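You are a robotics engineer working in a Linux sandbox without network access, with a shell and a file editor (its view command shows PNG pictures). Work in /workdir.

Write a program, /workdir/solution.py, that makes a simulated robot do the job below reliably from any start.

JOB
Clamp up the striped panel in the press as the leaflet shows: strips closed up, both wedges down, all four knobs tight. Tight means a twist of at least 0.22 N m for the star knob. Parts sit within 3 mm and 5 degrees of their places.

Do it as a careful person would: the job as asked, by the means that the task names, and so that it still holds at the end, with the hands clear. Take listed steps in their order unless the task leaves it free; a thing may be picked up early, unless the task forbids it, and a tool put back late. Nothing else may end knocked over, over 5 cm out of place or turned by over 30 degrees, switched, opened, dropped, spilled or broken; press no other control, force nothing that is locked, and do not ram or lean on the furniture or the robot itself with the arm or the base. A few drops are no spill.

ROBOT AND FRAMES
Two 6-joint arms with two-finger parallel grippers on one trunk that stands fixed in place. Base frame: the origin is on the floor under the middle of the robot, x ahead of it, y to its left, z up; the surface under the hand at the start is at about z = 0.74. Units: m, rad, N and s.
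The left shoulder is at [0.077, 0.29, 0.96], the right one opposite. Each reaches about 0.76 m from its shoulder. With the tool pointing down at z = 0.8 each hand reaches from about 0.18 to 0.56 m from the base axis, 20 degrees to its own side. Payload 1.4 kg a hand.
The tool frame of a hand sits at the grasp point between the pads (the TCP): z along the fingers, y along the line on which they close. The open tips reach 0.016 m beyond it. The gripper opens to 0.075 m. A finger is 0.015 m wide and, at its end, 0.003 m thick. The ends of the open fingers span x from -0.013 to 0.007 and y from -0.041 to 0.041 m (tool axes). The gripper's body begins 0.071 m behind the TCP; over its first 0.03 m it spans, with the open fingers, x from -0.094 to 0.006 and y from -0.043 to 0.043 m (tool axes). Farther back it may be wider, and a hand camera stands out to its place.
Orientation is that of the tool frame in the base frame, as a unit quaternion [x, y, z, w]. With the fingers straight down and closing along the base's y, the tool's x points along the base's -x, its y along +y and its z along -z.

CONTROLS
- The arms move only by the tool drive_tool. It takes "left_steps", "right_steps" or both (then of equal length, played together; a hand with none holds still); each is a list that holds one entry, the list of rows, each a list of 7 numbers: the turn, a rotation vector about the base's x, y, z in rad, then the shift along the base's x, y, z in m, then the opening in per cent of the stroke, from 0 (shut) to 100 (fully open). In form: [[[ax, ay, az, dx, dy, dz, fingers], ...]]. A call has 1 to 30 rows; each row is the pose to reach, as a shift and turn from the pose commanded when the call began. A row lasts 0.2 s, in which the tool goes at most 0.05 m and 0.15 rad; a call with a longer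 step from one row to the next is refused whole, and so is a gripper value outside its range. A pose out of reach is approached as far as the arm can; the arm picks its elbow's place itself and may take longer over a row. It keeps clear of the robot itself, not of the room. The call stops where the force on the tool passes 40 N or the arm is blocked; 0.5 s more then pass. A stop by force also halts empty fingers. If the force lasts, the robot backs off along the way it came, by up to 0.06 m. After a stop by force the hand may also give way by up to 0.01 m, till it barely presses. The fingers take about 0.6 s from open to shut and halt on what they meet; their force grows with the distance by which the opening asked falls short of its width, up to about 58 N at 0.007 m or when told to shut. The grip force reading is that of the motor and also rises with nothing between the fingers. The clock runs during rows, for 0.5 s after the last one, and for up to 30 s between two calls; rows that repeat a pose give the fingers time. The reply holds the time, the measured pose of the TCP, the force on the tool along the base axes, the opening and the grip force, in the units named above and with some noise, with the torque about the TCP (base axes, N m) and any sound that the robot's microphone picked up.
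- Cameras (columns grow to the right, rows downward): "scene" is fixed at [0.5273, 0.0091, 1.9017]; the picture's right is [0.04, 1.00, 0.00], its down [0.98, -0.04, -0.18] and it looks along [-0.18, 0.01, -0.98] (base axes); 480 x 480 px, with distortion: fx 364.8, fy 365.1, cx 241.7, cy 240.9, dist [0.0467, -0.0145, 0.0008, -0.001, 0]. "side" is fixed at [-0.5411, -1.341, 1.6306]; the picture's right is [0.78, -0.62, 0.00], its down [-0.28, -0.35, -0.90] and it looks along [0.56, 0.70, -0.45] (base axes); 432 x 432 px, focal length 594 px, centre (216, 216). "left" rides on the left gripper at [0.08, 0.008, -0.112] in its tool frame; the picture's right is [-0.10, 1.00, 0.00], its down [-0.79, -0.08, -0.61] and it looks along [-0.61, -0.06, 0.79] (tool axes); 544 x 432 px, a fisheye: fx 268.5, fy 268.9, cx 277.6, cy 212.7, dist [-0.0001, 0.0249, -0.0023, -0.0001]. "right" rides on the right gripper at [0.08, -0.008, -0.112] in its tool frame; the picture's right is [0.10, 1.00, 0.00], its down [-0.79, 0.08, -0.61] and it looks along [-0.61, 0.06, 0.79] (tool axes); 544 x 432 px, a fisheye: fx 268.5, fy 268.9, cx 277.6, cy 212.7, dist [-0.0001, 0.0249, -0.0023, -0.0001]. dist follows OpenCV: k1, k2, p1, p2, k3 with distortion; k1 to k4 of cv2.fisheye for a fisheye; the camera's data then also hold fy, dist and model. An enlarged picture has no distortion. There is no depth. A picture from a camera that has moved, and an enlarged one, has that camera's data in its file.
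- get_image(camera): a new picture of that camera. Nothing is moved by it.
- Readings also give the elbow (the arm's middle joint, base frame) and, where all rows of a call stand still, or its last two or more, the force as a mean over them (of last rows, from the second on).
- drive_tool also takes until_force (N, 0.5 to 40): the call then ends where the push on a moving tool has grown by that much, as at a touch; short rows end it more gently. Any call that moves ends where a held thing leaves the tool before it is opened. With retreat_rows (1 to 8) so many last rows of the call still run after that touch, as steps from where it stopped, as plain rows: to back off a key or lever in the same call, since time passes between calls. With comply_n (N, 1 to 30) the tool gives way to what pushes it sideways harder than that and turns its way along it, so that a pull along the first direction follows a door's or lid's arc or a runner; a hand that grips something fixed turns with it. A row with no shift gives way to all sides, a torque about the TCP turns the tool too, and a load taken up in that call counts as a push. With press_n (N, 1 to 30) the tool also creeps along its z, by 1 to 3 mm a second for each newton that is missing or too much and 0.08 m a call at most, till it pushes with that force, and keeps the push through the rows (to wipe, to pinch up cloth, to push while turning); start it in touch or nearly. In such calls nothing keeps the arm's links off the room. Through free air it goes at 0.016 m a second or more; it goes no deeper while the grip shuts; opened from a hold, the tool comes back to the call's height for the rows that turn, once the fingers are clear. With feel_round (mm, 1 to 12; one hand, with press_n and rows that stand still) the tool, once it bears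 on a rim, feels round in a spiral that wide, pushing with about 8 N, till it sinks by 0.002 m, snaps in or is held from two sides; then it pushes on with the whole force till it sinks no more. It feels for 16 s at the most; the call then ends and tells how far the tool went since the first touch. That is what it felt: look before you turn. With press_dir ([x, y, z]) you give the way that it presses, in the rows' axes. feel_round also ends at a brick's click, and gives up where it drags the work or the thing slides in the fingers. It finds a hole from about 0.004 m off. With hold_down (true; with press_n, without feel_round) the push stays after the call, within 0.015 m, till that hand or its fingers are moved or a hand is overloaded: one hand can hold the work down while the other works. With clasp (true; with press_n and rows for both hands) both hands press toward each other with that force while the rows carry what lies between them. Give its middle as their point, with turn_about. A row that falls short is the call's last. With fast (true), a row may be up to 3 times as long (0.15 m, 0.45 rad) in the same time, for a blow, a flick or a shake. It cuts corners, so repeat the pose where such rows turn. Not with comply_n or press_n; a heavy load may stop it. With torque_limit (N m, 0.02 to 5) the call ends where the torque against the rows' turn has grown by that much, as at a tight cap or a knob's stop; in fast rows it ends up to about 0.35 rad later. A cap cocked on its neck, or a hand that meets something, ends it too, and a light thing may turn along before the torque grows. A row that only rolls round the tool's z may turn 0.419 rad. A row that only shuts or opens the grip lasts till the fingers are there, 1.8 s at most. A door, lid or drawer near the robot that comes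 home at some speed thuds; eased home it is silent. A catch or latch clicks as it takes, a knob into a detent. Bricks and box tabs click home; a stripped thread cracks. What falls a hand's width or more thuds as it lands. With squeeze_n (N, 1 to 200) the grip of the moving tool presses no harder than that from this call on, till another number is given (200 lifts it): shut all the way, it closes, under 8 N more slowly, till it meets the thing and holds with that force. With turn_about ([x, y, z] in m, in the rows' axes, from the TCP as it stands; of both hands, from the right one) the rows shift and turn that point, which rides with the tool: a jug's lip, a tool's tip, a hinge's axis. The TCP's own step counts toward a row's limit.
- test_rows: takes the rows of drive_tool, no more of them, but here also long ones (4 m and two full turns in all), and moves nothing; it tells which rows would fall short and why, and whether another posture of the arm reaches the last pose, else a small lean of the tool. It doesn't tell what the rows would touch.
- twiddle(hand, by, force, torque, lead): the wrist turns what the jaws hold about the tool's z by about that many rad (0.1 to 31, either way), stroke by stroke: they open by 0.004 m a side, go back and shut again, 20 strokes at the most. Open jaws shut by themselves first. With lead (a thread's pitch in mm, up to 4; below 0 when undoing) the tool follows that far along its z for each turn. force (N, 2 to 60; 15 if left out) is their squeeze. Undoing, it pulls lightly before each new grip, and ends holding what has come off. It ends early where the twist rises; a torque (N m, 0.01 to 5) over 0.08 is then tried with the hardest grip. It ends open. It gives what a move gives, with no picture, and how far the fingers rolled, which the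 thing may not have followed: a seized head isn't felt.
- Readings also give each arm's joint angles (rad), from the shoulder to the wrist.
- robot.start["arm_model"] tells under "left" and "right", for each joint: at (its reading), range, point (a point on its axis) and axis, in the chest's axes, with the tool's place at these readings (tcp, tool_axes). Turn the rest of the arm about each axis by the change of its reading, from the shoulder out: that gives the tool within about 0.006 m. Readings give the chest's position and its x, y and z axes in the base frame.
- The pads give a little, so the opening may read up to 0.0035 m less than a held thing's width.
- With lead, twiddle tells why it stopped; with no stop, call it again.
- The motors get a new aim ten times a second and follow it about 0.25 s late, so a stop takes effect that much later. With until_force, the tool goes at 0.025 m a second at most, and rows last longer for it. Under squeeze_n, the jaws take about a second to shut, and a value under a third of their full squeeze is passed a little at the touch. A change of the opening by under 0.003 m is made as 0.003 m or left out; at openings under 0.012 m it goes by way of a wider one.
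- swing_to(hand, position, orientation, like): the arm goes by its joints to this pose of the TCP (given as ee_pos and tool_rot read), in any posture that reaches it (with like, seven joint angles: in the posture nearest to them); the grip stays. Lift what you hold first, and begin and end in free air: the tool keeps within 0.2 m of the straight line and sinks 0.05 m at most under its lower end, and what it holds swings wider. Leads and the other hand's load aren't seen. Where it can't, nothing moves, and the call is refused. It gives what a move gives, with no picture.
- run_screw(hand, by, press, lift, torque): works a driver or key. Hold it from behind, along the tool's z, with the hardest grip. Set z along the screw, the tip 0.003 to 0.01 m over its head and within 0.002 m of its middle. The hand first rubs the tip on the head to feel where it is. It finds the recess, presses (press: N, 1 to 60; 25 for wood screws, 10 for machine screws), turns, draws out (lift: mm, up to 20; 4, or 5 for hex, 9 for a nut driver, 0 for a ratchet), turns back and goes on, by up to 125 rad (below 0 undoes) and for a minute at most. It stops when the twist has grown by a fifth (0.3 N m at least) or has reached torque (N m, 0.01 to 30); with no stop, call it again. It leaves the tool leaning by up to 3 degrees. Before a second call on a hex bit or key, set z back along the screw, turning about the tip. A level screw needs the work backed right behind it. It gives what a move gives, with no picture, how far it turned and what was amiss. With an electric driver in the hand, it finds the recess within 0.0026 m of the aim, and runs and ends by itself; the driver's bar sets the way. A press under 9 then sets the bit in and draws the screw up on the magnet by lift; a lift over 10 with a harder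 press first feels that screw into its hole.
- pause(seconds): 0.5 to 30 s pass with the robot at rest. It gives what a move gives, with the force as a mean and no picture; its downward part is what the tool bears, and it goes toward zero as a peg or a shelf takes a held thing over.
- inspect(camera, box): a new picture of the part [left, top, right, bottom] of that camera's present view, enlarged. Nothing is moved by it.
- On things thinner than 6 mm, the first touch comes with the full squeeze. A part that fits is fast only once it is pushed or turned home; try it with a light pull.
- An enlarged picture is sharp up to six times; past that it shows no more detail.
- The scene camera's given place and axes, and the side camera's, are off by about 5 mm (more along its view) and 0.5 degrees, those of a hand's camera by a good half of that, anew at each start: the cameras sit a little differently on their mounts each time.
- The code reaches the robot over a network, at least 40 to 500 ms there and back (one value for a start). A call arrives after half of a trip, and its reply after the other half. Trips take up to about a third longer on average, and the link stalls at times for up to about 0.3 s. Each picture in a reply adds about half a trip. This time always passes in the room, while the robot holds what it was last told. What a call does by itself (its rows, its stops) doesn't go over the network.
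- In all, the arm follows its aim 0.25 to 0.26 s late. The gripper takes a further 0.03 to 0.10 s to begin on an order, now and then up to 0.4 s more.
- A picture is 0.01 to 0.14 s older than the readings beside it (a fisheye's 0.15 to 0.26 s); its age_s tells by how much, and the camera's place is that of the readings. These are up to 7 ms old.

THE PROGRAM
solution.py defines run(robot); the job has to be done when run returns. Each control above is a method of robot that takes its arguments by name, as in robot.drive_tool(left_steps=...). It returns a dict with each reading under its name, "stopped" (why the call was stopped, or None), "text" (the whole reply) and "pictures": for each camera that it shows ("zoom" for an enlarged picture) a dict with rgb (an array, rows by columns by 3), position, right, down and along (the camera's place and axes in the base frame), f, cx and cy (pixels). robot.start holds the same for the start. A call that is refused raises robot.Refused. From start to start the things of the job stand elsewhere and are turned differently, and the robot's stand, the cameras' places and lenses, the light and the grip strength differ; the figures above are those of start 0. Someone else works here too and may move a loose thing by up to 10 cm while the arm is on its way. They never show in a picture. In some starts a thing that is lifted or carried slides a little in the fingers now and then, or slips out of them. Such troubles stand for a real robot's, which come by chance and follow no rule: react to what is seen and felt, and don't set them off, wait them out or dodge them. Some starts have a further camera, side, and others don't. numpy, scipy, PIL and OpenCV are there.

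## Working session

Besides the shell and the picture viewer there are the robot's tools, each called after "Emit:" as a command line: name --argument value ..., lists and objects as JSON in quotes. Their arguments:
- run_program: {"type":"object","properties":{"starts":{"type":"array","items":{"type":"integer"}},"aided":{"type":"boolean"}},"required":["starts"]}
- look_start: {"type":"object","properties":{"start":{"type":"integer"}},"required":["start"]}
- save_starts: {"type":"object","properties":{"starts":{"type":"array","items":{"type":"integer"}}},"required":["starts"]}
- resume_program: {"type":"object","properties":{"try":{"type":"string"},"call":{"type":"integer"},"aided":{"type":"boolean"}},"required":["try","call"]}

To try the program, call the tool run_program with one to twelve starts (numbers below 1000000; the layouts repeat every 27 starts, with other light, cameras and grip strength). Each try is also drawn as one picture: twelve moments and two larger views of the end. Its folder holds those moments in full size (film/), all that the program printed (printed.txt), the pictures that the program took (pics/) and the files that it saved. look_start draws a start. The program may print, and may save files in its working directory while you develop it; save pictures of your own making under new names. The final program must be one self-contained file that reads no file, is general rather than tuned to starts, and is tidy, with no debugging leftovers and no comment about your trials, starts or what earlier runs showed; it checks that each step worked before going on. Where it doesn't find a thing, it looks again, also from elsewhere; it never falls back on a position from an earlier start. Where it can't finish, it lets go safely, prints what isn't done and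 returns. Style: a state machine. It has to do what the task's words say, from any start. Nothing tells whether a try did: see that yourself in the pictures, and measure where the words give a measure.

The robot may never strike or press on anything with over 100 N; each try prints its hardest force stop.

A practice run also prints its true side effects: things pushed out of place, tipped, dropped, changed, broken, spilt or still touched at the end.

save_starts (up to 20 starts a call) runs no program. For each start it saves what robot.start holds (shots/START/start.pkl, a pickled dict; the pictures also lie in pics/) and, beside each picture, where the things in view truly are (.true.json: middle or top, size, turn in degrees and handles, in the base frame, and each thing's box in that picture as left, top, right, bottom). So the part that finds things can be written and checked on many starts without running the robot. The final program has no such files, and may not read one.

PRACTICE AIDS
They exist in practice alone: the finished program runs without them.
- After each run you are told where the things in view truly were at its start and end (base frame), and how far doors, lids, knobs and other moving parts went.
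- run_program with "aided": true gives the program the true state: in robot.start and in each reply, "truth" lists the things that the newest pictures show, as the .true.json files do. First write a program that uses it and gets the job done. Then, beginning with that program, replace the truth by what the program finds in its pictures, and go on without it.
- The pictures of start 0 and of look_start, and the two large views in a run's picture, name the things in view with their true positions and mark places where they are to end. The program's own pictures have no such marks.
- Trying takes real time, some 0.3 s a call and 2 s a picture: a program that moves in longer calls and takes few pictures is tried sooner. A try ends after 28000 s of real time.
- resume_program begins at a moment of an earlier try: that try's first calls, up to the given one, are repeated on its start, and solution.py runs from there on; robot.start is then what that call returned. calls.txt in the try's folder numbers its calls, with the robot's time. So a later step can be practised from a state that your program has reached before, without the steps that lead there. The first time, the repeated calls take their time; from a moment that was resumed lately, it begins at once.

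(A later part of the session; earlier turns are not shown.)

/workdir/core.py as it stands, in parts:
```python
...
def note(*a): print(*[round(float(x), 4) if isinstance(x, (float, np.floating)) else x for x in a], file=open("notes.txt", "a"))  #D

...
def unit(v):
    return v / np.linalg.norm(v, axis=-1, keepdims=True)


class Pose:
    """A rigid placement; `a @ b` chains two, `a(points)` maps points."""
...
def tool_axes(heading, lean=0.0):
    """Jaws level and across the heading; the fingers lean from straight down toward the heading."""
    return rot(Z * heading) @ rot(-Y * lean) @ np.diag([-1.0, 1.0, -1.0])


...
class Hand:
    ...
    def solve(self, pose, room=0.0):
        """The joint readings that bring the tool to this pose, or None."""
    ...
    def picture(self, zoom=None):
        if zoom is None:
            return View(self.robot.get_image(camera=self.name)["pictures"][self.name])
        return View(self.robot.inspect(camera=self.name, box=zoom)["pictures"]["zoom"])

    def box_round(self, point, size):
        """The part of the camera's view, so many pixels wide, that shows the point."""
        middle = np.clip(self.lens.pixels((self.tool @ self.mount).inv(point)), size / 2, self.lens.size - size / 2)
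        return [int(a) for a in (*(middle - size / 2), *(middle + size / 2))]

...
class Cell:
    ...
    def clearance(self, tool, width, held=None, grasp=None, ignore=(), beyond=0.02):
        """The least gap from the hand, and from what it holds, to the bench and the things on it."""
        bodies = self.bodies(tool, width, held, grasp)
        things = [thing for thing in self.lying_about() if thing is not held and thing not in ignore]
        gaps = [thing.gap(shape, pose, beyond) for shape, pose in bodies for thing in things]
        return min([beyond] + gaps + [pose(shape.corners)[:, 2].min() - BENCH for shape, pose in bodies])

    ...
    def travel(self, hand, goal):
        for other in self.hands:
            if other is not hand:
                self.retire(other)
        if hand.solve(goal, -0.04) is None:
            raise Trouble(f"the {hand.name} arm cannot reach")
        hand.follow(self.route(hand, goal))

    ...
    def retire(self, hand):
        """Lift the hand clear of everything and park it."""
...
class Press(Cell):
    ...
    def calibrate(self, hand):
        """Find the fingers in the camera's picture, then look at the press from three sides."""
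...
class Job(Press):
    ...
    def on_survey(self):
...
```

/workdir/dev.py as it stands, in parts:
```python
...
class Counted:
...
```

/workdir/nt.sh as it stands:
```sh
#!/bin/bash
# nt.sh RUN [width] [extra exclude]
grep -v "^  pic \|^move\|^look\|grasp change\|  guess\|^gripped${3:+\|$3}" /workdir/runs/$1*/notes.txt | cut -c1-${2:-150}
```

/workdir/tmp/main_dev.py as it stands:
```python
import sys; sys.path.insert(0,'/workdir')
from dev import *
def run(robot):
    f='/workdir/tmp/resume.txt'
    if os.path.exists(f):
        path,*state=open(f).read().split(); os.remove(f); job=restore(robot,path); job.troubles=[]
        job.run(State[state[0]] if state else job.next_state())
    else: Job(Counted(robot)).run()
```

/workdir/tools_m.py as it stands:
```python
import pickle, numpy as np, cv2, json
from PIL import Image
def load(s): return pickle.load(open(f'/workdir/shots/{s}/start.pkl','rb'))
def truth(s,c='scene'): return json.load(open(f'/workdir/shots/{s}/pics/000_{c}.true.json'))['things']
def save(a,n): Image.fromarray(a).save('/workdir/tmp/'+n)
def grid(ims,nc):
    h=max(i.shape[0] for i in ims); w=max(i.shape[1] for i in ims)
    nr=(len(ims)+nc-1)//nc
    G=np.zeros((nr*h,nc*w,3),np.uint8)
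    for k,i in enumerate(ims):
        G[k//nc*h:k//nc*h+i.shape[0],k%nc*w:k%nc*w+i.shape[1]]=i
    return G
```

Emit:
resume_program --try "032_start3" --call 486 --aided true

```text
start 3: the program ran to its end; ended at 2010 s after 466 calls; force stops 0; side effects: none; picture: runs/034_start3/film.png
truly, at the start (base frame, m): wide ash strip middle [0.475, 0.296, 0.749], turned 0.0 degrees; narrow walnut strip middle [0.465, 0.482, 0.749], turned 175.0 degrees; narrow ash strip middle [0.489, -0.21, 0.749], turned 0.0 degrees; wide walnut strip middle [0.475, -0.271, 0.749], turned -1.0 degrees; narrow ash strip middle [0.482, 0.235, 0.749], turned 0.0 degrees; narrow walnut strip middle [0.45, 0.16, 0.749], turned -1.0 degrees; wide ash strip middle [0.475, 0.419, 0.749], turned -180.0 degrees; press wedge middle [0.706, -0.332, 0.763], turned 164.0 degrees; oak clamping bar middle [0.485, -0.336, 0.75], turned -90.0 degrees; press wedge middle [0.635, -0.465, 0.763], turned -31.0 degrees; oak clamping bar middle [0.485, -0.394, 0.75], turned -90.0 degrees; star knob middle [0.314, -0.353, 0.751], turned 82.0 degrees; star knob middle [0.422, -0.491, 0.751], turned -149.0 degrees; star knob middle [0.334, -0.455, 0.751], turned -92.0 degrees; star knob middle [0.692, -0.403, 0.751], turned -127.0 degrees; model divider middle [0.395, -0.623, 0.8], turned -90.0 degrees
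truly, at the end (base frame, m): wide ash strip middle [0.605, -0.02, 0.781], turned -90.0 degrees; narrow walnut strip middle [0.477, -0.02, 0.781], turned 90.0 degrees; narrow ash strip middle [0.554, -0.02, 0.781], turned 90.0 degrees; wide walnut strip middle [0.527, -0.021, 0.781], turned 90.0 degrees; narrow ash strip middle [0.5, -0.019, 0.781], turned -90.0 degrees; narrow walnut strip middle [0.577, -0.02, 0.781], turned -90.0 degrees; wide ash strip middle [0.449, -0.02, 0.781], turned 90.0 degrees; press wedge middle [0.418, 0.079, 0.781], turned -90.0 degrees; oak clamping bar middle [0.514, 0.036, 0.8], turned -90.0 degrees; press wedge middle [0.418, -0.121, 0.782], turned -90.0 degrees; oak clamping bar middle [0.516, -0.075, 0.8], turned -90.0 degrees; star knob middle [0.394, 0.035, 0.821], turned 132.0 degrees; star knob middle [0.636, 0.035, 0.821], turned -118.0 degrees; star knob middle [0.394, -0.075, 0.821], turned -30.0 degrees; star knob middle [0.636, -0.075, 0.821], turned 160.0 degrees; model divider middle [0.395, -0.623, 0.8], turned -90.0 degrees
done: strips closed up, both wedges down, all four knobs tight
```

```bash
cd /workdir; cat > nk.sh <<'E'
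#!/bin/bash
./nt.sh $1 ${2:-110} "$3" | awk '/^  twist/{printf "%s:%s ",$2,$3; t=1; next}/^knob turned/{printf "[%.0f %+.1f] ",$3,$7; t=1; next}{if(t)print ""; t=0; print}' | cut -c1-${4:-420}
E
chmod +x nk.sh; ./nk.sh 034
```

```text
STATE RUN_DOWN 486 1030.5
STROKES [(6.8, 'left', 0.93, 13), (6.0, 'left', 0.84, 11)]
[0 +0.7] 1.49:0.15 
CALL 499 drive_tool ["left hand out of reach, approached as far as the arm can: row 1 (row 1: the arm can't ta
3.0:0.12 
CALL 504 drive_tool ["left hand out of reach, approached as far as the arm can: row 1 (row 1: the arm can't ta
4.49:0.1 
CALL 509 drive_tool ["left hand out of reach, approached as far as the arm can: row 1 (row 1: the arm can't ta
5.99:0.08 
CALL 514 drive_tool ["left hand out of reach, approached as far as the arm can: row 1 (row 1: the arm can't ta
7.49:0.1 
CALL 519 drive_tool ["left hand out of reach, approached as far as the arm can: row 1 (row 1: the arm can't ta
8.99:0.19 
CALL 524 drive_tool ["left hand out of reach, approached as far as the arm can: row 1 (row 1: the arm can't ta
10.49:0.1 
CALL 529 drive_tool ["left hand out of reach, approached as far as the arm can: row 1 (row 1: the arm can't ta
12.01:0.17 
CALL 534 drive_tool ["left hand out of reach, approached as far as the arm can: row 1 (row 1: the arm can't ta
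[12 +0.4] 13.51:0.13 
CALL 541 drive_tool ["left hand out of reach, approached as far as the arm can: row 1 (row 1: the arm can't ta
15.01:0.08 
CALL 546 drive_tool ["left hand out of reach, approached as far as the arm can: row 1 (row 1: the arm can't ta
16.52:0.12 
CALL 551 drive_tool ["left hand out of reach, approached as far as the arm can: row 1 (row 1: the arm can't ta
18.01:0.11 
CALL 556 drive_tool ["left hand out of reach, approached as far as the arm can: row 1 (row 1: the arm can't ta
19.52:0.09 
CALL 561 drive_tool ["left hand out of reach, approached as far as the arm can: row 1 (row 1: the arm can't ta
21.04:0.06 
CALL 566 drive_tool ["left hand out of reach, approached as far as the arm can: row 1 (row 1: the arm can't ta
22.54:0.05 
CALL 571 drive_tool ["left hand out of reach, approached as far as the arm can: row 1 (row 1: the arm can't ta
24.05:0.13 
CALL 576 drive_tool ["left hand out of reach, approached as far as the arm can: row 1 (row 1: the arm can't ta
[24 +0.7] 25.56:0.15 
CALL 583 drive_tool ["left hand out of reach, approached as far as the arm can: row 1 (row 1: the arm can't ta
27.06:0.14 
CALL 588 drive_tool ["left hand out of reach, approached as far as the arm can: row 1 (row 1: the arm can't ta
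28.57:0.14 
CALL 593 drive_tool ["left hand out of reach, approached as far as the arm can: row 1 (row 1: the arm can't ta
30.08:0.15 
CALL 598 drive_tool ["left hand out of reach, approached as far as the arm can: row 1 (row 1: the arm can't ta
[30 +0.8] 
STATE RUN_DOWN 602 1293.7
STROKES [(6.8, 'right', 0.93, 13), (6.6, 'right', 0.84, 12)]
[0 +0.8] 1.49:0.1 3.0:0.11 4.5:0.14 6.0:0.1 7.51:0.15 9.01:0.09 10.51:0.09 12.01:0.16 [12 +0.4] 13.51:0.05 15.0:0.1 16.5:0.06 17.99:0.08 19.5:0.12 21.0:0.08 22.5:0.1 23.99:0.13 25.49:0.05 [25 +0.3] 26.99:0.06 28.5:0.1 30.01:0.14 [30 +0.7] 
STATE TIGHTEN 697 1515.6
STROKES [(8.2, 'right', 0.93, 14), (7.3, 'right', 0.84, 12)]
[30 +0.8] 30.37:0.15 30.76:0.12 31.13:0.12 31.5:0.09 31.64:0.05 32.01:0.07 32.39:0.12 32.77:0.07 33.15:0.08 33.28:0.06 33.65:0.12 34.04:0.09 34.41:0.07 34.78:0.09 34.91:0.1 35.29:0.13 35.67:0.1 36.04:0.09 36.42:0.1 36.55:0.05 36.93:0.05 37.3:0.04 37.68:0.09 38.06:0.11 38.18:0.13 38.55:0.24 38.9:0.43 39.13:0.72 39.25:0.8 [39 +0.2] 
STATE TIGHTEN 751 1616.1
STROKES [(6.8, 'left', 0.93, 13), (6.0, 'left', 0.84, 11)]
[30 +0.7] 30.45:0.11 30.82:0.16 31.2:0.14 31.58:0.08 
CALL 767 drive_tool ["left hand out of reach, approached as far as the arm can: row 1 (row 1: the arm can't ta
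31.95:0.1 32.33:0.09 32.7:0.11 33.08:0.12 
CALL 775 drive_tool ["left hand out of reach, approached as far as the arm can: row 1 (row 1: the arm can't ta
33.46:0.14 33.83:0.12 34.21:0.09 34.59:0.09 
CALL 783 drive_tool ["left hand out of reach, approached as far as the arm can: row 1 (row 1: the arm can't ta
34.97:0.08 35.34:0.15 35.72:0.08 36.11:0.19 36.49:0.13 36.87:0.11 37.24:0.09 37.62:0.11 
CALL 798 drive_tool ["left hand out of reach, approached as far as the arm can: row 1 (row 1: the arm can't ta
37.99:0.12 38.36:0.24 38.71:0.53 38.83:0.57 [39 +0.2] 
STATE TIGHTEN 809 1731.1
STROKES [(27.0, 'right', 0.0, 31), (25.4, 'right', 0.15, 31)]
[30 +0.3] 30.72:0.11 31.09:0.11 31.47:0.06 31.84:0.07 32.22:0.12 32.6:0.08 32.97:0.06 33.34:0.08 33.72:0.04 34.09:0.06 34.46:0.05 34.83:0.13 35.2:0.15 35.58:0.06 35.95:0.11 36.33:0.12 36.7:0.13 37.08:0.11 37.45:0.14 37.79:0.54 37.86:0.6 [38 -0.0] 
STATE TIGHTEN 852 1823.0
STROKES [(28.2, 'right', 0.15, 31), (27.0, 'left', 0.0, 31)]
[30 +0.2] 30.69:0.09 31.06:0.12 31.43:0.12 31.81:0.09 32.19:0.05 32.56:0.11 32.94:0.12 33.31:0.1 33.68:0.07 34.06:0.1 34.43:0.04 34.8:0.1 35.17:0.06 35.55:0.09 35.92:0.16 36.3:0.13 36.67:0.16 37.05:0.13 37.42:0.16 37.76:0.45 37.83:0.62 [38 -0.1] 
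STATE TIGHTEN 891 1897.4
STROKES [(8.0, 'right', 0.84, 13), (7.5, 'right', 0.93, 13)]
[39 +0.4] 39.34:0.27 39.55:1.06 39.7:0.77 [40 +0.3] 
STATE TIGHTEN 905 1919.0
STROKES [(6.8, 'left', 0.93, 13), (6.0, 'left', 0.84, 11)]
[39 +0.3] 38.9:0.72 39.02:0.82 [39 +0.3] 
STATE TIGHTEN 921 1949.5
STROKES [(27.0, 'right', 0.0, 31), (25.4, 'right', 0.15, 31)]
[38 +0.1] 37.93:0.64 38.01:0.97 [38 +0.2] 
STATE TIGHTEN 937 1981.6
STROKES [(28.2, 'right', 0.15, 31), (27.0, 'left', 0.0, 31)]
[38 +0.0] 37.88:0.69 37.97:1.11 [38 -0.0] 
STATE CHECK 949 1997.0
```

```bash
cd /workdir; python -c "
from PIL import Image
im=Image.open('runs/034_start3/film.png'); print(im.size)"; ls runs/034_start3/film; ls runs/00[1-7]* -d; ls tmp/l2*.png pics | head -20
```

```text
(1280, 1000)
00_578s.png
01_645s.png
02_721s.png
03_845s.png
04_937s.png
05_1041s.png
06_1157s.png
07_1284s.png
08_1424s.png
09_1663s.png
10_1845s.png
11_2010s.png
runs/003_start6
runs/004_start6
runs/005_start6
runs/006_start6
runs/007_start1
runs/007_start6
tmp/l2.png
tmp/l23.png

pics:
```

View /workdir/runs/034_start3/film.png

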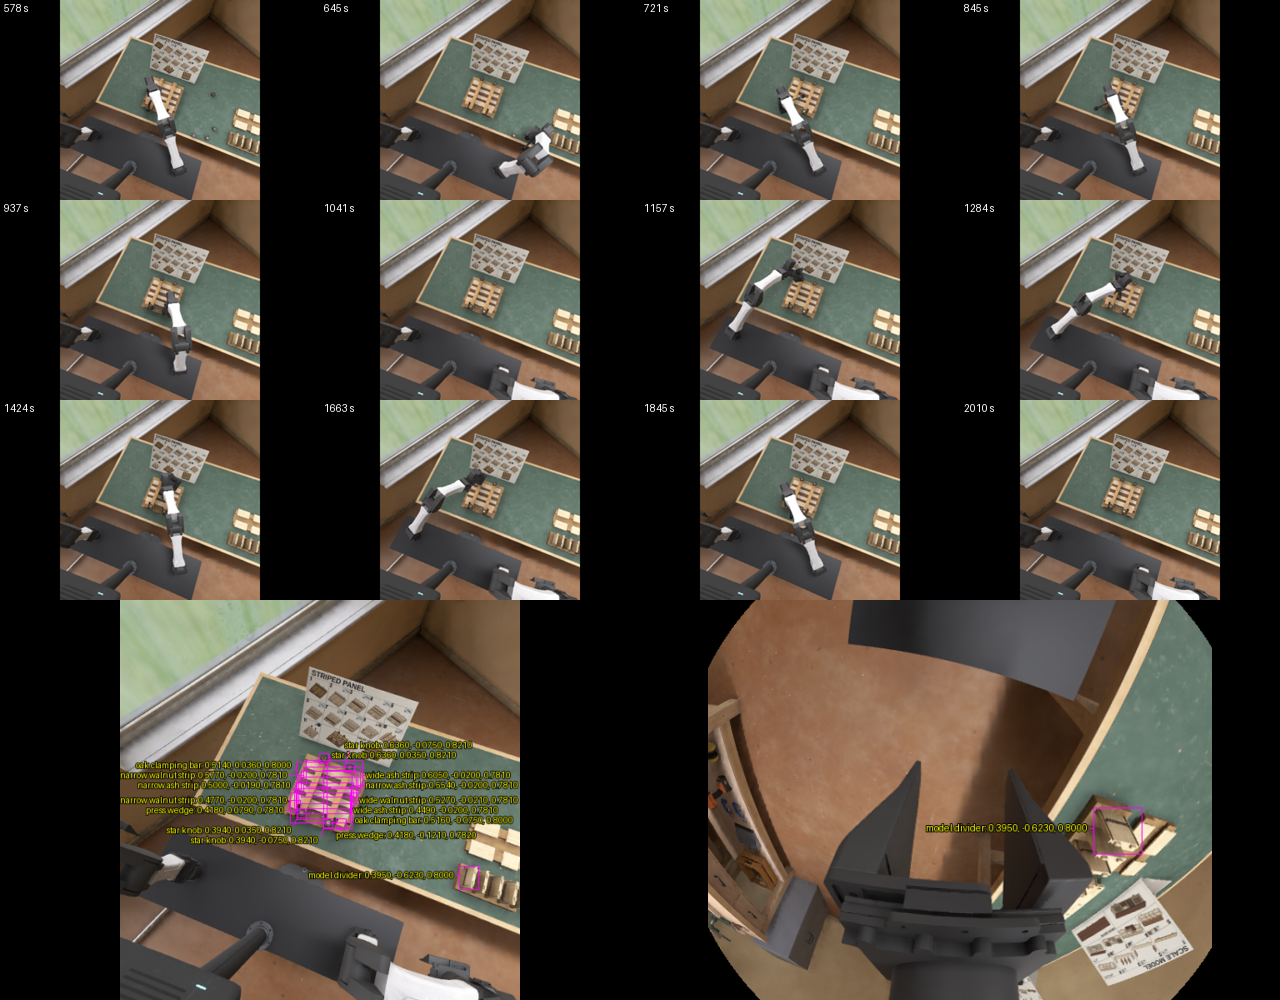

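```bash
cd /workdir; for r in runs/00[1-7]*; do echo $r $(ls $r/pics | grep -c zoom.png); done; python - <<'E'
import cv2,glob,numpy as np
from tools_m import *
fs=sorted(glob.glob('runs/00[1-7]*/pics/*zoom.png'))
keep=[]
for f in fs:
    im=cv2.imread(f); hsv=cv2.cvtColor(im,cv2.COLOR_BGR2HSV)
    paper=((hsv[...,1]<50)&(hsv[...,2]>110)).mean()
    if paper>.35: keep.append(f)
print(len(fs),len(keep))
ims=[]
for f in keep[:24]:
    im=cv2.resize(cv2.imread(f)[...,::-1],(200,200)).copy(); cv2.putText(im,f[5:8]+'/'+f.split('/')[-1][:3],(2,14),0,.5,(255,0,0),2); ims.append(im)
save(grid(ims,6),'a.png')
E
```

```text
runs/003_start6 7
runs/004_start6 0
runs/005_start6 4
runs/006_start6 30
runs/007_start1 0
runs/007_start6 0
41 6
```

View /workdir/tmp/a.png

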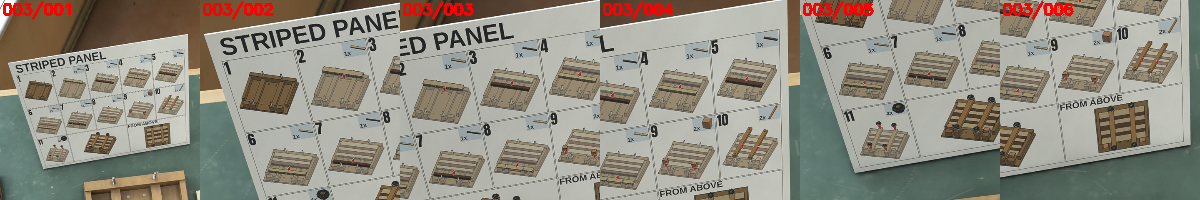

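```bash
cd /workdir; cat > solution.py <<'E'
import sys,re; sys.path.insert(0,'/workdir')
from dev import *
def run(robot):
    job=Job(Counted(robot)); job.on_survey(); h=job.hands[1]; job.calibrate(h)
    L=[t for t in job.things if t.kind=='leaflet'][0]
    for name,y,f in (('fin',0.02,.16),('s9',-.084,.42),('s10',-.165,.42)):
        pt=L.pose((.15*f,y,.268*f))
        for d in (.18,.2,.23):
            R=tool_axes(0.35 if y>-.1 else .15,0.55); view=R@np.array([-.42,0.05,.9])
            pose=Pose(pt-view*d-R@h.mount.p,R)
            if h.solve(pose) is not None and job.clearance(pose,.075)>.008: break
        note(name,d,job.clearance(pose,.075))
        job.travel(h,pose); time.sleep(.4)
        h.picture(); h.picture(h.box_round(pt,150)); h.picture(h.box_round(pt,100))
    job.retire(h)
E
```

```text
(no output)
```

Emit:
run_program --starts '[2]' --aided true

```text
start 2: the program crashed; ended at 29 s after 18 calls; force stops 0; side effects: none; picture: runs/035_start2/film.png
truly, at the start (base frame, m): wide ash strip middle [0.427, 0.334, 0.749], turned -7.0 degrees; narrow walnut strip middle [0.217, 0.394, 0.749], turned 92.0 degrees; narrow ash strip middle [0.351, -0.216, 0.749], turned 5.0 degrees; wide walnut strip middle [0.46, -0.285, 0.749], turned 1.0 degrees; narrow ash strip middle [0.378, 0.246, 0.749], turned -4.0 degrees; narrow walnut strip middle [0.475, 0.172, 0.749], turned -6.0 degrees; wide ash strip middle [0.468, 0.44, 0.749], turned 178.0 degrees; press wedge middle [0.556, -0.213, 0.763], turned 5.0 degrees; oak clamping bar middle [0.357, -0.341, 0.75], turned -93.0 degrees; press wedge middle [0.613, -0.387, 0.763], turned -123.0 degrees; oak clamping bar middle [0.385, -0.394, 0.75], turned -90.0 degrees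; star knob middle [0.402, -0.547, 0.751], turned -29.0 degrees; star knob middle [0.367, -0.466, 0.751], turned 111.0 degrees; star knob middle [0.265, -0.526, 0.751], turned -79.0 degrees; star knob middle [0.607, -0.455, 0.751], turned 117.0 degrees
truly, at the end (base frame, m): wide ash strip middle [0.427, 0.334, 0.749], turned -7.0 degrees; narrow walnut strip middle [0.217, 0.394, 0.749], turned 92.0 degrees; narrow ash strip middle [0.351, -0.216, 0.749], turned 5.0 degrees; wide walnut strip middle [0.46, -0.285, 0.749], turned 1.0 degrees; narrow ash strip middle [0.378, 0.246, 0.749], turned -4.0 degrees; narrow walnut strip middle [0.475, 0.172, 0.749], turned -6.0 degrees; wide ash strip middle [0.468, 0.44, 0.749], turned 178.0 degrees; press wedge middle [0.556, -0.213, 0.763], turned 5.0 degrees; oak clamping bar middle [0.357, -0.341, 0.75], turned -93.0 degrees; press wedge middle [0.613, -0.387, 0.763], turned -123.0 degrees; oak clamping bar middle [0.385, -0.394, 0.75], turned -90.0 degrees; star knob middle [0.402, -0.547, 0.751], turned -29.0 degrees; star knob middle [0.367, -0.466, 0.751], turned 111.0 degrees; star knob middle [0.265, -0.526, 0.751], turned -79.0 degrees; star knob middle [0.607, -0.455, 0.751], turned 117.0 degrees; leaflet middle [0.753, -0.049, 0.873], turned -93.0 degrees
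Traceback (most recent call last):
  File "solution.py", line 13, in run
    job.travel(h,pose); time.sleep(.4)
    ~~~~~~~~~~^^^^^^^^
  File "/workdir/core.py", line 1257, in travel
    raise Trouble(f"the {hand.name} arm cannot reach")
core.Trouble: the right arm cannot reach
```

```bash
cd /workdir; cp tmp/main_dev.py solution.py; ./nt.sh 035 | tail -3; python - <<'E'
import cv2,glob,numpy as np
from tools_m import *
fs=sorted(glob.glob('runs/035*/pics/*zoom.png'))[-6:]; print(fs)
save(grid([cv2.imread(f)[::-1,::-1,::-1] for f in fs[0::2]+fs[1::2]],3),'a.png')
E
```

```text
SURVEY [('press', 0), ('leaflet', 0), ('narrow walnut', 1.9), ('wide ash', 1.9), ('wide walnut', 1.9), ('bar', 1.8), ('bar', 1.8), ('wide ash', 1.7), 
fin 0.23 0.02
['runs/035_start2/pics/007_zoom.png', 'runs/035_start2/pics/008_zoom.png', 'runs/035_start2/pics/009_zoom.png', 'runs/035_start2/pics/010_zoom.png', 'runs/035_start2/pics/011_zoom.png', 'runs/035_start2/pics/012_zoom.png']
```

View /workdir/tmp/a.png

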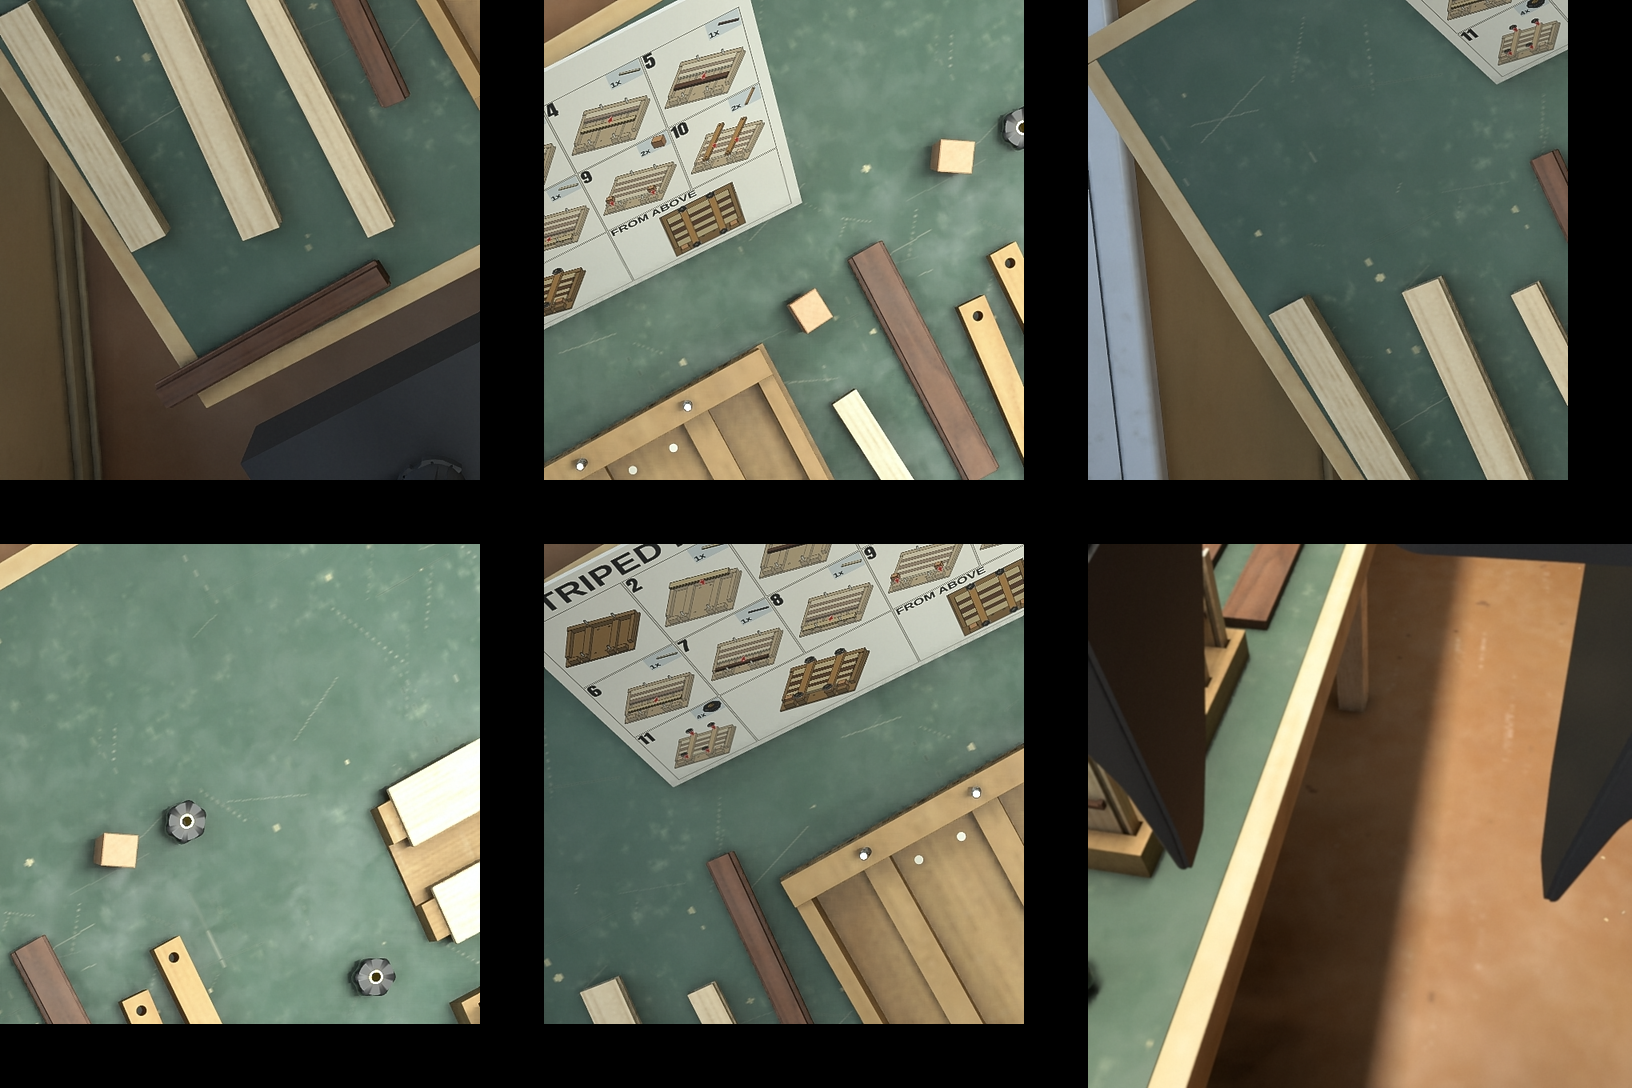

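```bash
cd /workdir; cat > solution.py <<'E'
import sys,re; sys.path.insert(0,'/workdir')
from dev import *
def run(robot):
    job=Job(Counted(robot)); job.on_survey(); h=job.hands[1]; job.calibrate(h)
    L=[t for t in job.things if t.kind=='leaflet'][0]
    for name,y,f in (('fin',0.02,.16),('s9',-.084,.42),('s10',-.165,.42)):
        pt=L.pose((.15*f,y,.268*f))
        opts=[]
        for d in (.17,.19,.22):
          for lean in (.7,.85,1.0,.55):
            for hd in (.3,.15,.45):
              R=tool_axes(hd,lean); view=unit(R@np.array([-.3,0.05,.95]))
              pose=Pose(pt-view*d-R@h.mount.p,R)
              if h.solve(pose,.1) is not None and job.clearance(pose,.075)>.008: opts.append((pose,d,lean))
        note(name,opts[0][1:])
        job.travel(h,opts[0][0]); time.sleep(.4)
        h.picture(h.box_round(pt,150)); h.picture(h.box_round(pt,100))
    job.retire(h)
E
```

```text
(no output)
```

Emit:
resume_program --try "035_start2" --call 1 --aided true

```text
start 2: the program crashed; ended at 2 s after 0 calls; force stops 0; side effects: none; picture: runs/036_start2/film.png
truly, at the start (base frame, m): wide ash strip middle [0.427, 0.334, 0.749], turned -7.0 degrees; narrow walnut strip middle [0.217, 0.394, 0.749], turned 92.0 degrees; narrow ash strip middle [0.351, -0.216, 0.749], turned 5.0 degrees; wide walnut strip middle [0.46, -0.285, 0.749], turned 1.0 degrees; narrow ash strip middle [0.378, 0.246, 0.749], turned -4.0 degrees; narrow walnut strip middle [0.475, 0.172, 0.749], turned -6.0 degrees; wide ash strip middle [0.468, 0.44, 0.749], turned 178.0 degrees; press wedge middle [0.556, -0.213, 0.763], turned 5.0 degrees; oak clamping bar middle [0.357, -0.341, 0.75], turned -93.0 degrees; press wedge middle [0.613, -0.387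, 0.763], turned -123.0 degrees; oak clamping bar middle [0.385, -0.394, 0.75], turned -90.0 degrees; star knob middle [0.402, -0.547, 0.751], turned -29.0 degrees; star knob middle [0.367, -0.466, 0.751], turned 111.0 degrees; star knob middle [0.265, -0.526, 0.751], turned -79.0 degrees; star knob middle [0.607, -0.455, 0.751], turned 117.0 degrees
truly, at the end (base frame, m): wide ash strip middle [0.427, 0.334, 0.749], turned -7.0 degrees; narrow walnut strip middle [0.217, 0.394, 0.749], turned 92.0 degrees; narrow ash strip middle [0.351, -0.216, 0.749], turned 5.0 degrees; wide walnut strip middle [0.46, -0.285, 0.749], turned 1.0 degrees; narrow ash strip middle [0.378, 0.246, 0.749], turned -4.0 degrees; narrow walnut strip middle [0.475, 0.172, 0.749], turned -6.0 degrees; wide ash strip middle [0.468, 0.44, 0.749], turned 178.0 degrees; press wedge middle [0.556, -0.213, 0.763], turned 5.0 degrees; oak clamping bar middle [0.357, -0.341, 0.75], turned -93.0 degrees; press wedge middle [0.613, -0.387, 0.763], turned -123.0 degrees; oak clamping bar middle [0.385, -0.394, 0.75], turned -90.0 degrees; star knob middle [0.402, -0.547, 0.751], turned -29.0 degrees; star knob middle [0.367, -0.466, 0.751], turned 111.0 degrees; star knob middle [0.265, -0.526, 0.751], turned -79.0 degrees; star knob middle [0.607, -0.455, 0.751], turned 117.0 degrees
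Traceback (most recent call last):
  File "solution.py", line 4, in run
    job=Job(Counted(robot)); job.on_survey(); h=job.hands[1]; job.calibrate(h)
  File "/workdir/core.py", line 1753, in __init__
    super().__init__(robot)
    ~~~~~~~~~~~~~~~~^^^^^^^
  File "/workdir/core.py", line 1481, in __init__
    super().__init__(robot)
    ~~~~~~~~~~~~~~~~^^^^^^^
  File "/workdir/core.py", line 1141, in __init__
    self.hands = [Hand(robot, name) for name in SIDE]
                  ~~~~^^^^^^^^^^^^^
  File "/workdir/core.py", line 658, in __init__
    self.mount, self.lens = MOUNT[name], View(robot.start["pictures"][name])
                                              ~~~~~~~~~~~~~~~~~~~~~~~^^^^^^
KeyError: 'left'
```

```bash
cd /workdir; cp tmp/main_dev.py solution.py; ./nt.sh 036 | tail -3; python - <<'E'
import cv2,glob,numpy as np
from tools_m import *
fs=sorted(glob.glob('runs/036*/pics/*zoom.png'))[-6:]; print(fs)
save(grid([cv2.imread(f)[::-1,::-1,::-1] for f in fs[0::2]],3),'a.png')
E
```

```text
[]grep: /workdir/runs/036*/notes.txt: No such file or directory
Traceback (most recent call last):
  File "<stdin>", line 4, in <module>
  File "/workdir/tools_m.py", line 7, in grid
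    h=max(i.shape[0] for i in ims); w=max(i.shape[1] for i in ims)
ValueError: max() iterable argument is empty
```

```bash
cd /workdir; ls; wc -l src/*; cat build.sh; cat solution.py; cat dev.py
```

```text
__pycache__
build.sh
core.py
dev.py
exp_hand.py
lib.py
nk.sh
nt.sh
pics
plot.py
runs
shots
solution.py
src
start0
tmp
tools_m.py
vis.py
  339 src/a_base.py
   63 src/b_kin.py
  193 src/c_fit.py
  240 src/d_hand.py
    8 src/e_dev.py
  234 src/e_survey.py
  384 src/f_cell.py
  264 src/h_job.py
  148 src/k_run.py
 1873 total
#!/bin/bash
cd /workdir; cat src/[a-z]_*.py > core.py
import sys; sys.path.insert(0,'/workdir')
from dev import *
def run(robot):
    f='/workdir/tmp/resume.txt'
    if os.path.exists(f):
        path,*state=open(f).read().split(); os.remove(f); job=restore(robot,path); job.troubles=[]
        job.run(State[state[0]] if state else job.next_state())
    else: Job(Counted(robot)).run()
import sys,pickle,time,json; sys.path.insert(0,'/workdir')
from core import *
from tools_m import *
np.set_printoptions(precision=2,suppress=True,linewidth=190,legacy="1.25")
KIND={'wide ash strip':'wide ash','narrow ash strip':'narrow ash','wide walnut strip':'wide walnut','narrow walnut strip':'narrow walnut','oak clamping bar':'bar','press wedge':'wedge','star knob':'knob'}
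def true_things(T):
    out=[]
    for t in T:
        k=KIND.get(t['name'])
        if k: out.append((k,Pose.flat(t['centre'][0],t['centre'][1],t['foot_top_z'][0],np.radians(t['yaw'])+(np.pi/2 if k=='bar' else np.pi/6 if k=='knob' else 0))))
    return out
def draw(m,k=0,scale=2,crop=None):
    v=m.views[k]; im=cv2.resize(v.rgb,None,fx=scale,fy=scale,interpolation=cv2.INTER_CUBIC)
    for item,view,P,T,w in m.groups:
        if view is v:
            for u,w_ in (v.pixels(item.local(P))+.5)*scale-.5:
                if 1<=u<im.shape[1]-1 and 0<=w_<im.shape[0]-1: im[max(int(w_+.5)-1,0):int(w_+.5)+1,int(u+.5)-1:int(u+.5)+1]=(0,255,255) if not item.rides else (255,0,255)
    return im
import os,traceback
class Counted:
    def __init__(s,robot,n=0): s._r,s.n,s.start,s.Refused=robot,n,robot.start,robot.Refused; s.last=robot.start
    def __getattr__(s,k):
        f=getattr(s._r,k)
        def g(**kw):
            s.n+=1; r=f(**kw)
            if 'clock' in r: s.last=r
            extra=[l for l in r['text'].split('\n') if any(w in l.lower() for w in ('sound','click','thud','crack','heard','stopp','short'))]
            if extra or k in('twiddle',): note('CALL',s.n,k,extra if k!='twiddle' else r['text'][:300])
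            return r
        return g
def checkpoint(job,name):
    r=job.robot; job.robot=None
    for h in job.hands: h.robot=None
    pickle.dump((job,r.n,DEV.n),open(f'ck_{name}.pkl','wb')); attach(job,r); note('CHECKPOINT',name,'call',r.n,'clock',r.last.get('clock'))
def attach(job,r):
    job.robot=r
    for h in job.hands: h.robot=r
def restore(robot,path):
    job,n,DEV.n=pickle.load(open('/workdir/runs/'+path,'rb')); attach(job,Counted(robot,n))
    for t in job.things: t.shape=SHAPES[t.kind]
    return job
def start_no(): return int(os.getcwd().split('start')[-1].split('_')[0])
def true_world(job):
    for h in job.hands: h.park()
    T=job.robot.get_image(camera='scene')['truth']; s=start_no()%27; pp=pickle.load(open('/workdir/tmp/presspos.pkl','rb'))[s]
    job.press=Thing('press',Pose.flat(.415+.05*round((pp[0]-.415)/.05),-.07+.05*round((pp[1]+.07)/.05),BENCH))
    job.things=[job.press]+[Thing(k,p@Pose.flat(0,0,0,np.pi/2) if k=='wedge' else p) for k,p in true_things(T)]
def tell(job,h,kind='star knob',near=None):
    T=job.robot.get_image(camera=h.name)['truth']; near=h.tool.p if near is None else near
    t=min([t for t in T if t['name']==kind],key=lambda t:np.linalg.norm(np.subtract(t['centre'],near)),default=None)
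    note('   TRUTH',t and {k:v for k,v in t.items() if k not in('name','size','box')})
def attach(job,r):
    job.robot=job.survey.robot=r
    for h in job.hands: h.robot=r
def checkpoint(job,name):
    r=job.robot; attach(job,None); v,job.survey.views=job.survey.views,[]; p,job.survey.plan=getattr(job.survey,'plan',None),None
    pickle.dump((job,r.n,DEV.n),open(f'ck_{name}.pkl','wb')); attach(job,r); job.survey.views,job.survey.plan=v,p
def restore(robot,path):
    job,n,DEV.n=pickle.load(open(glob.glob('/workdir/runs/'+path)[0],'rb')); attach(job,Counted(robot,n))
    for t in job.things: t.shape=SHAPES.get(t.kind,t.shape)
    return job
import glob
def hook(job,state):
    checkpoint(job,job.robot.n)
    if state is State.RECOVER:
        for h in job.hands:
            if not h.parked: job.robot.get_image(camera=h.name)
        job.robot.get_image(camera='scene')
DEV.hook=staticmethod(hook)
```

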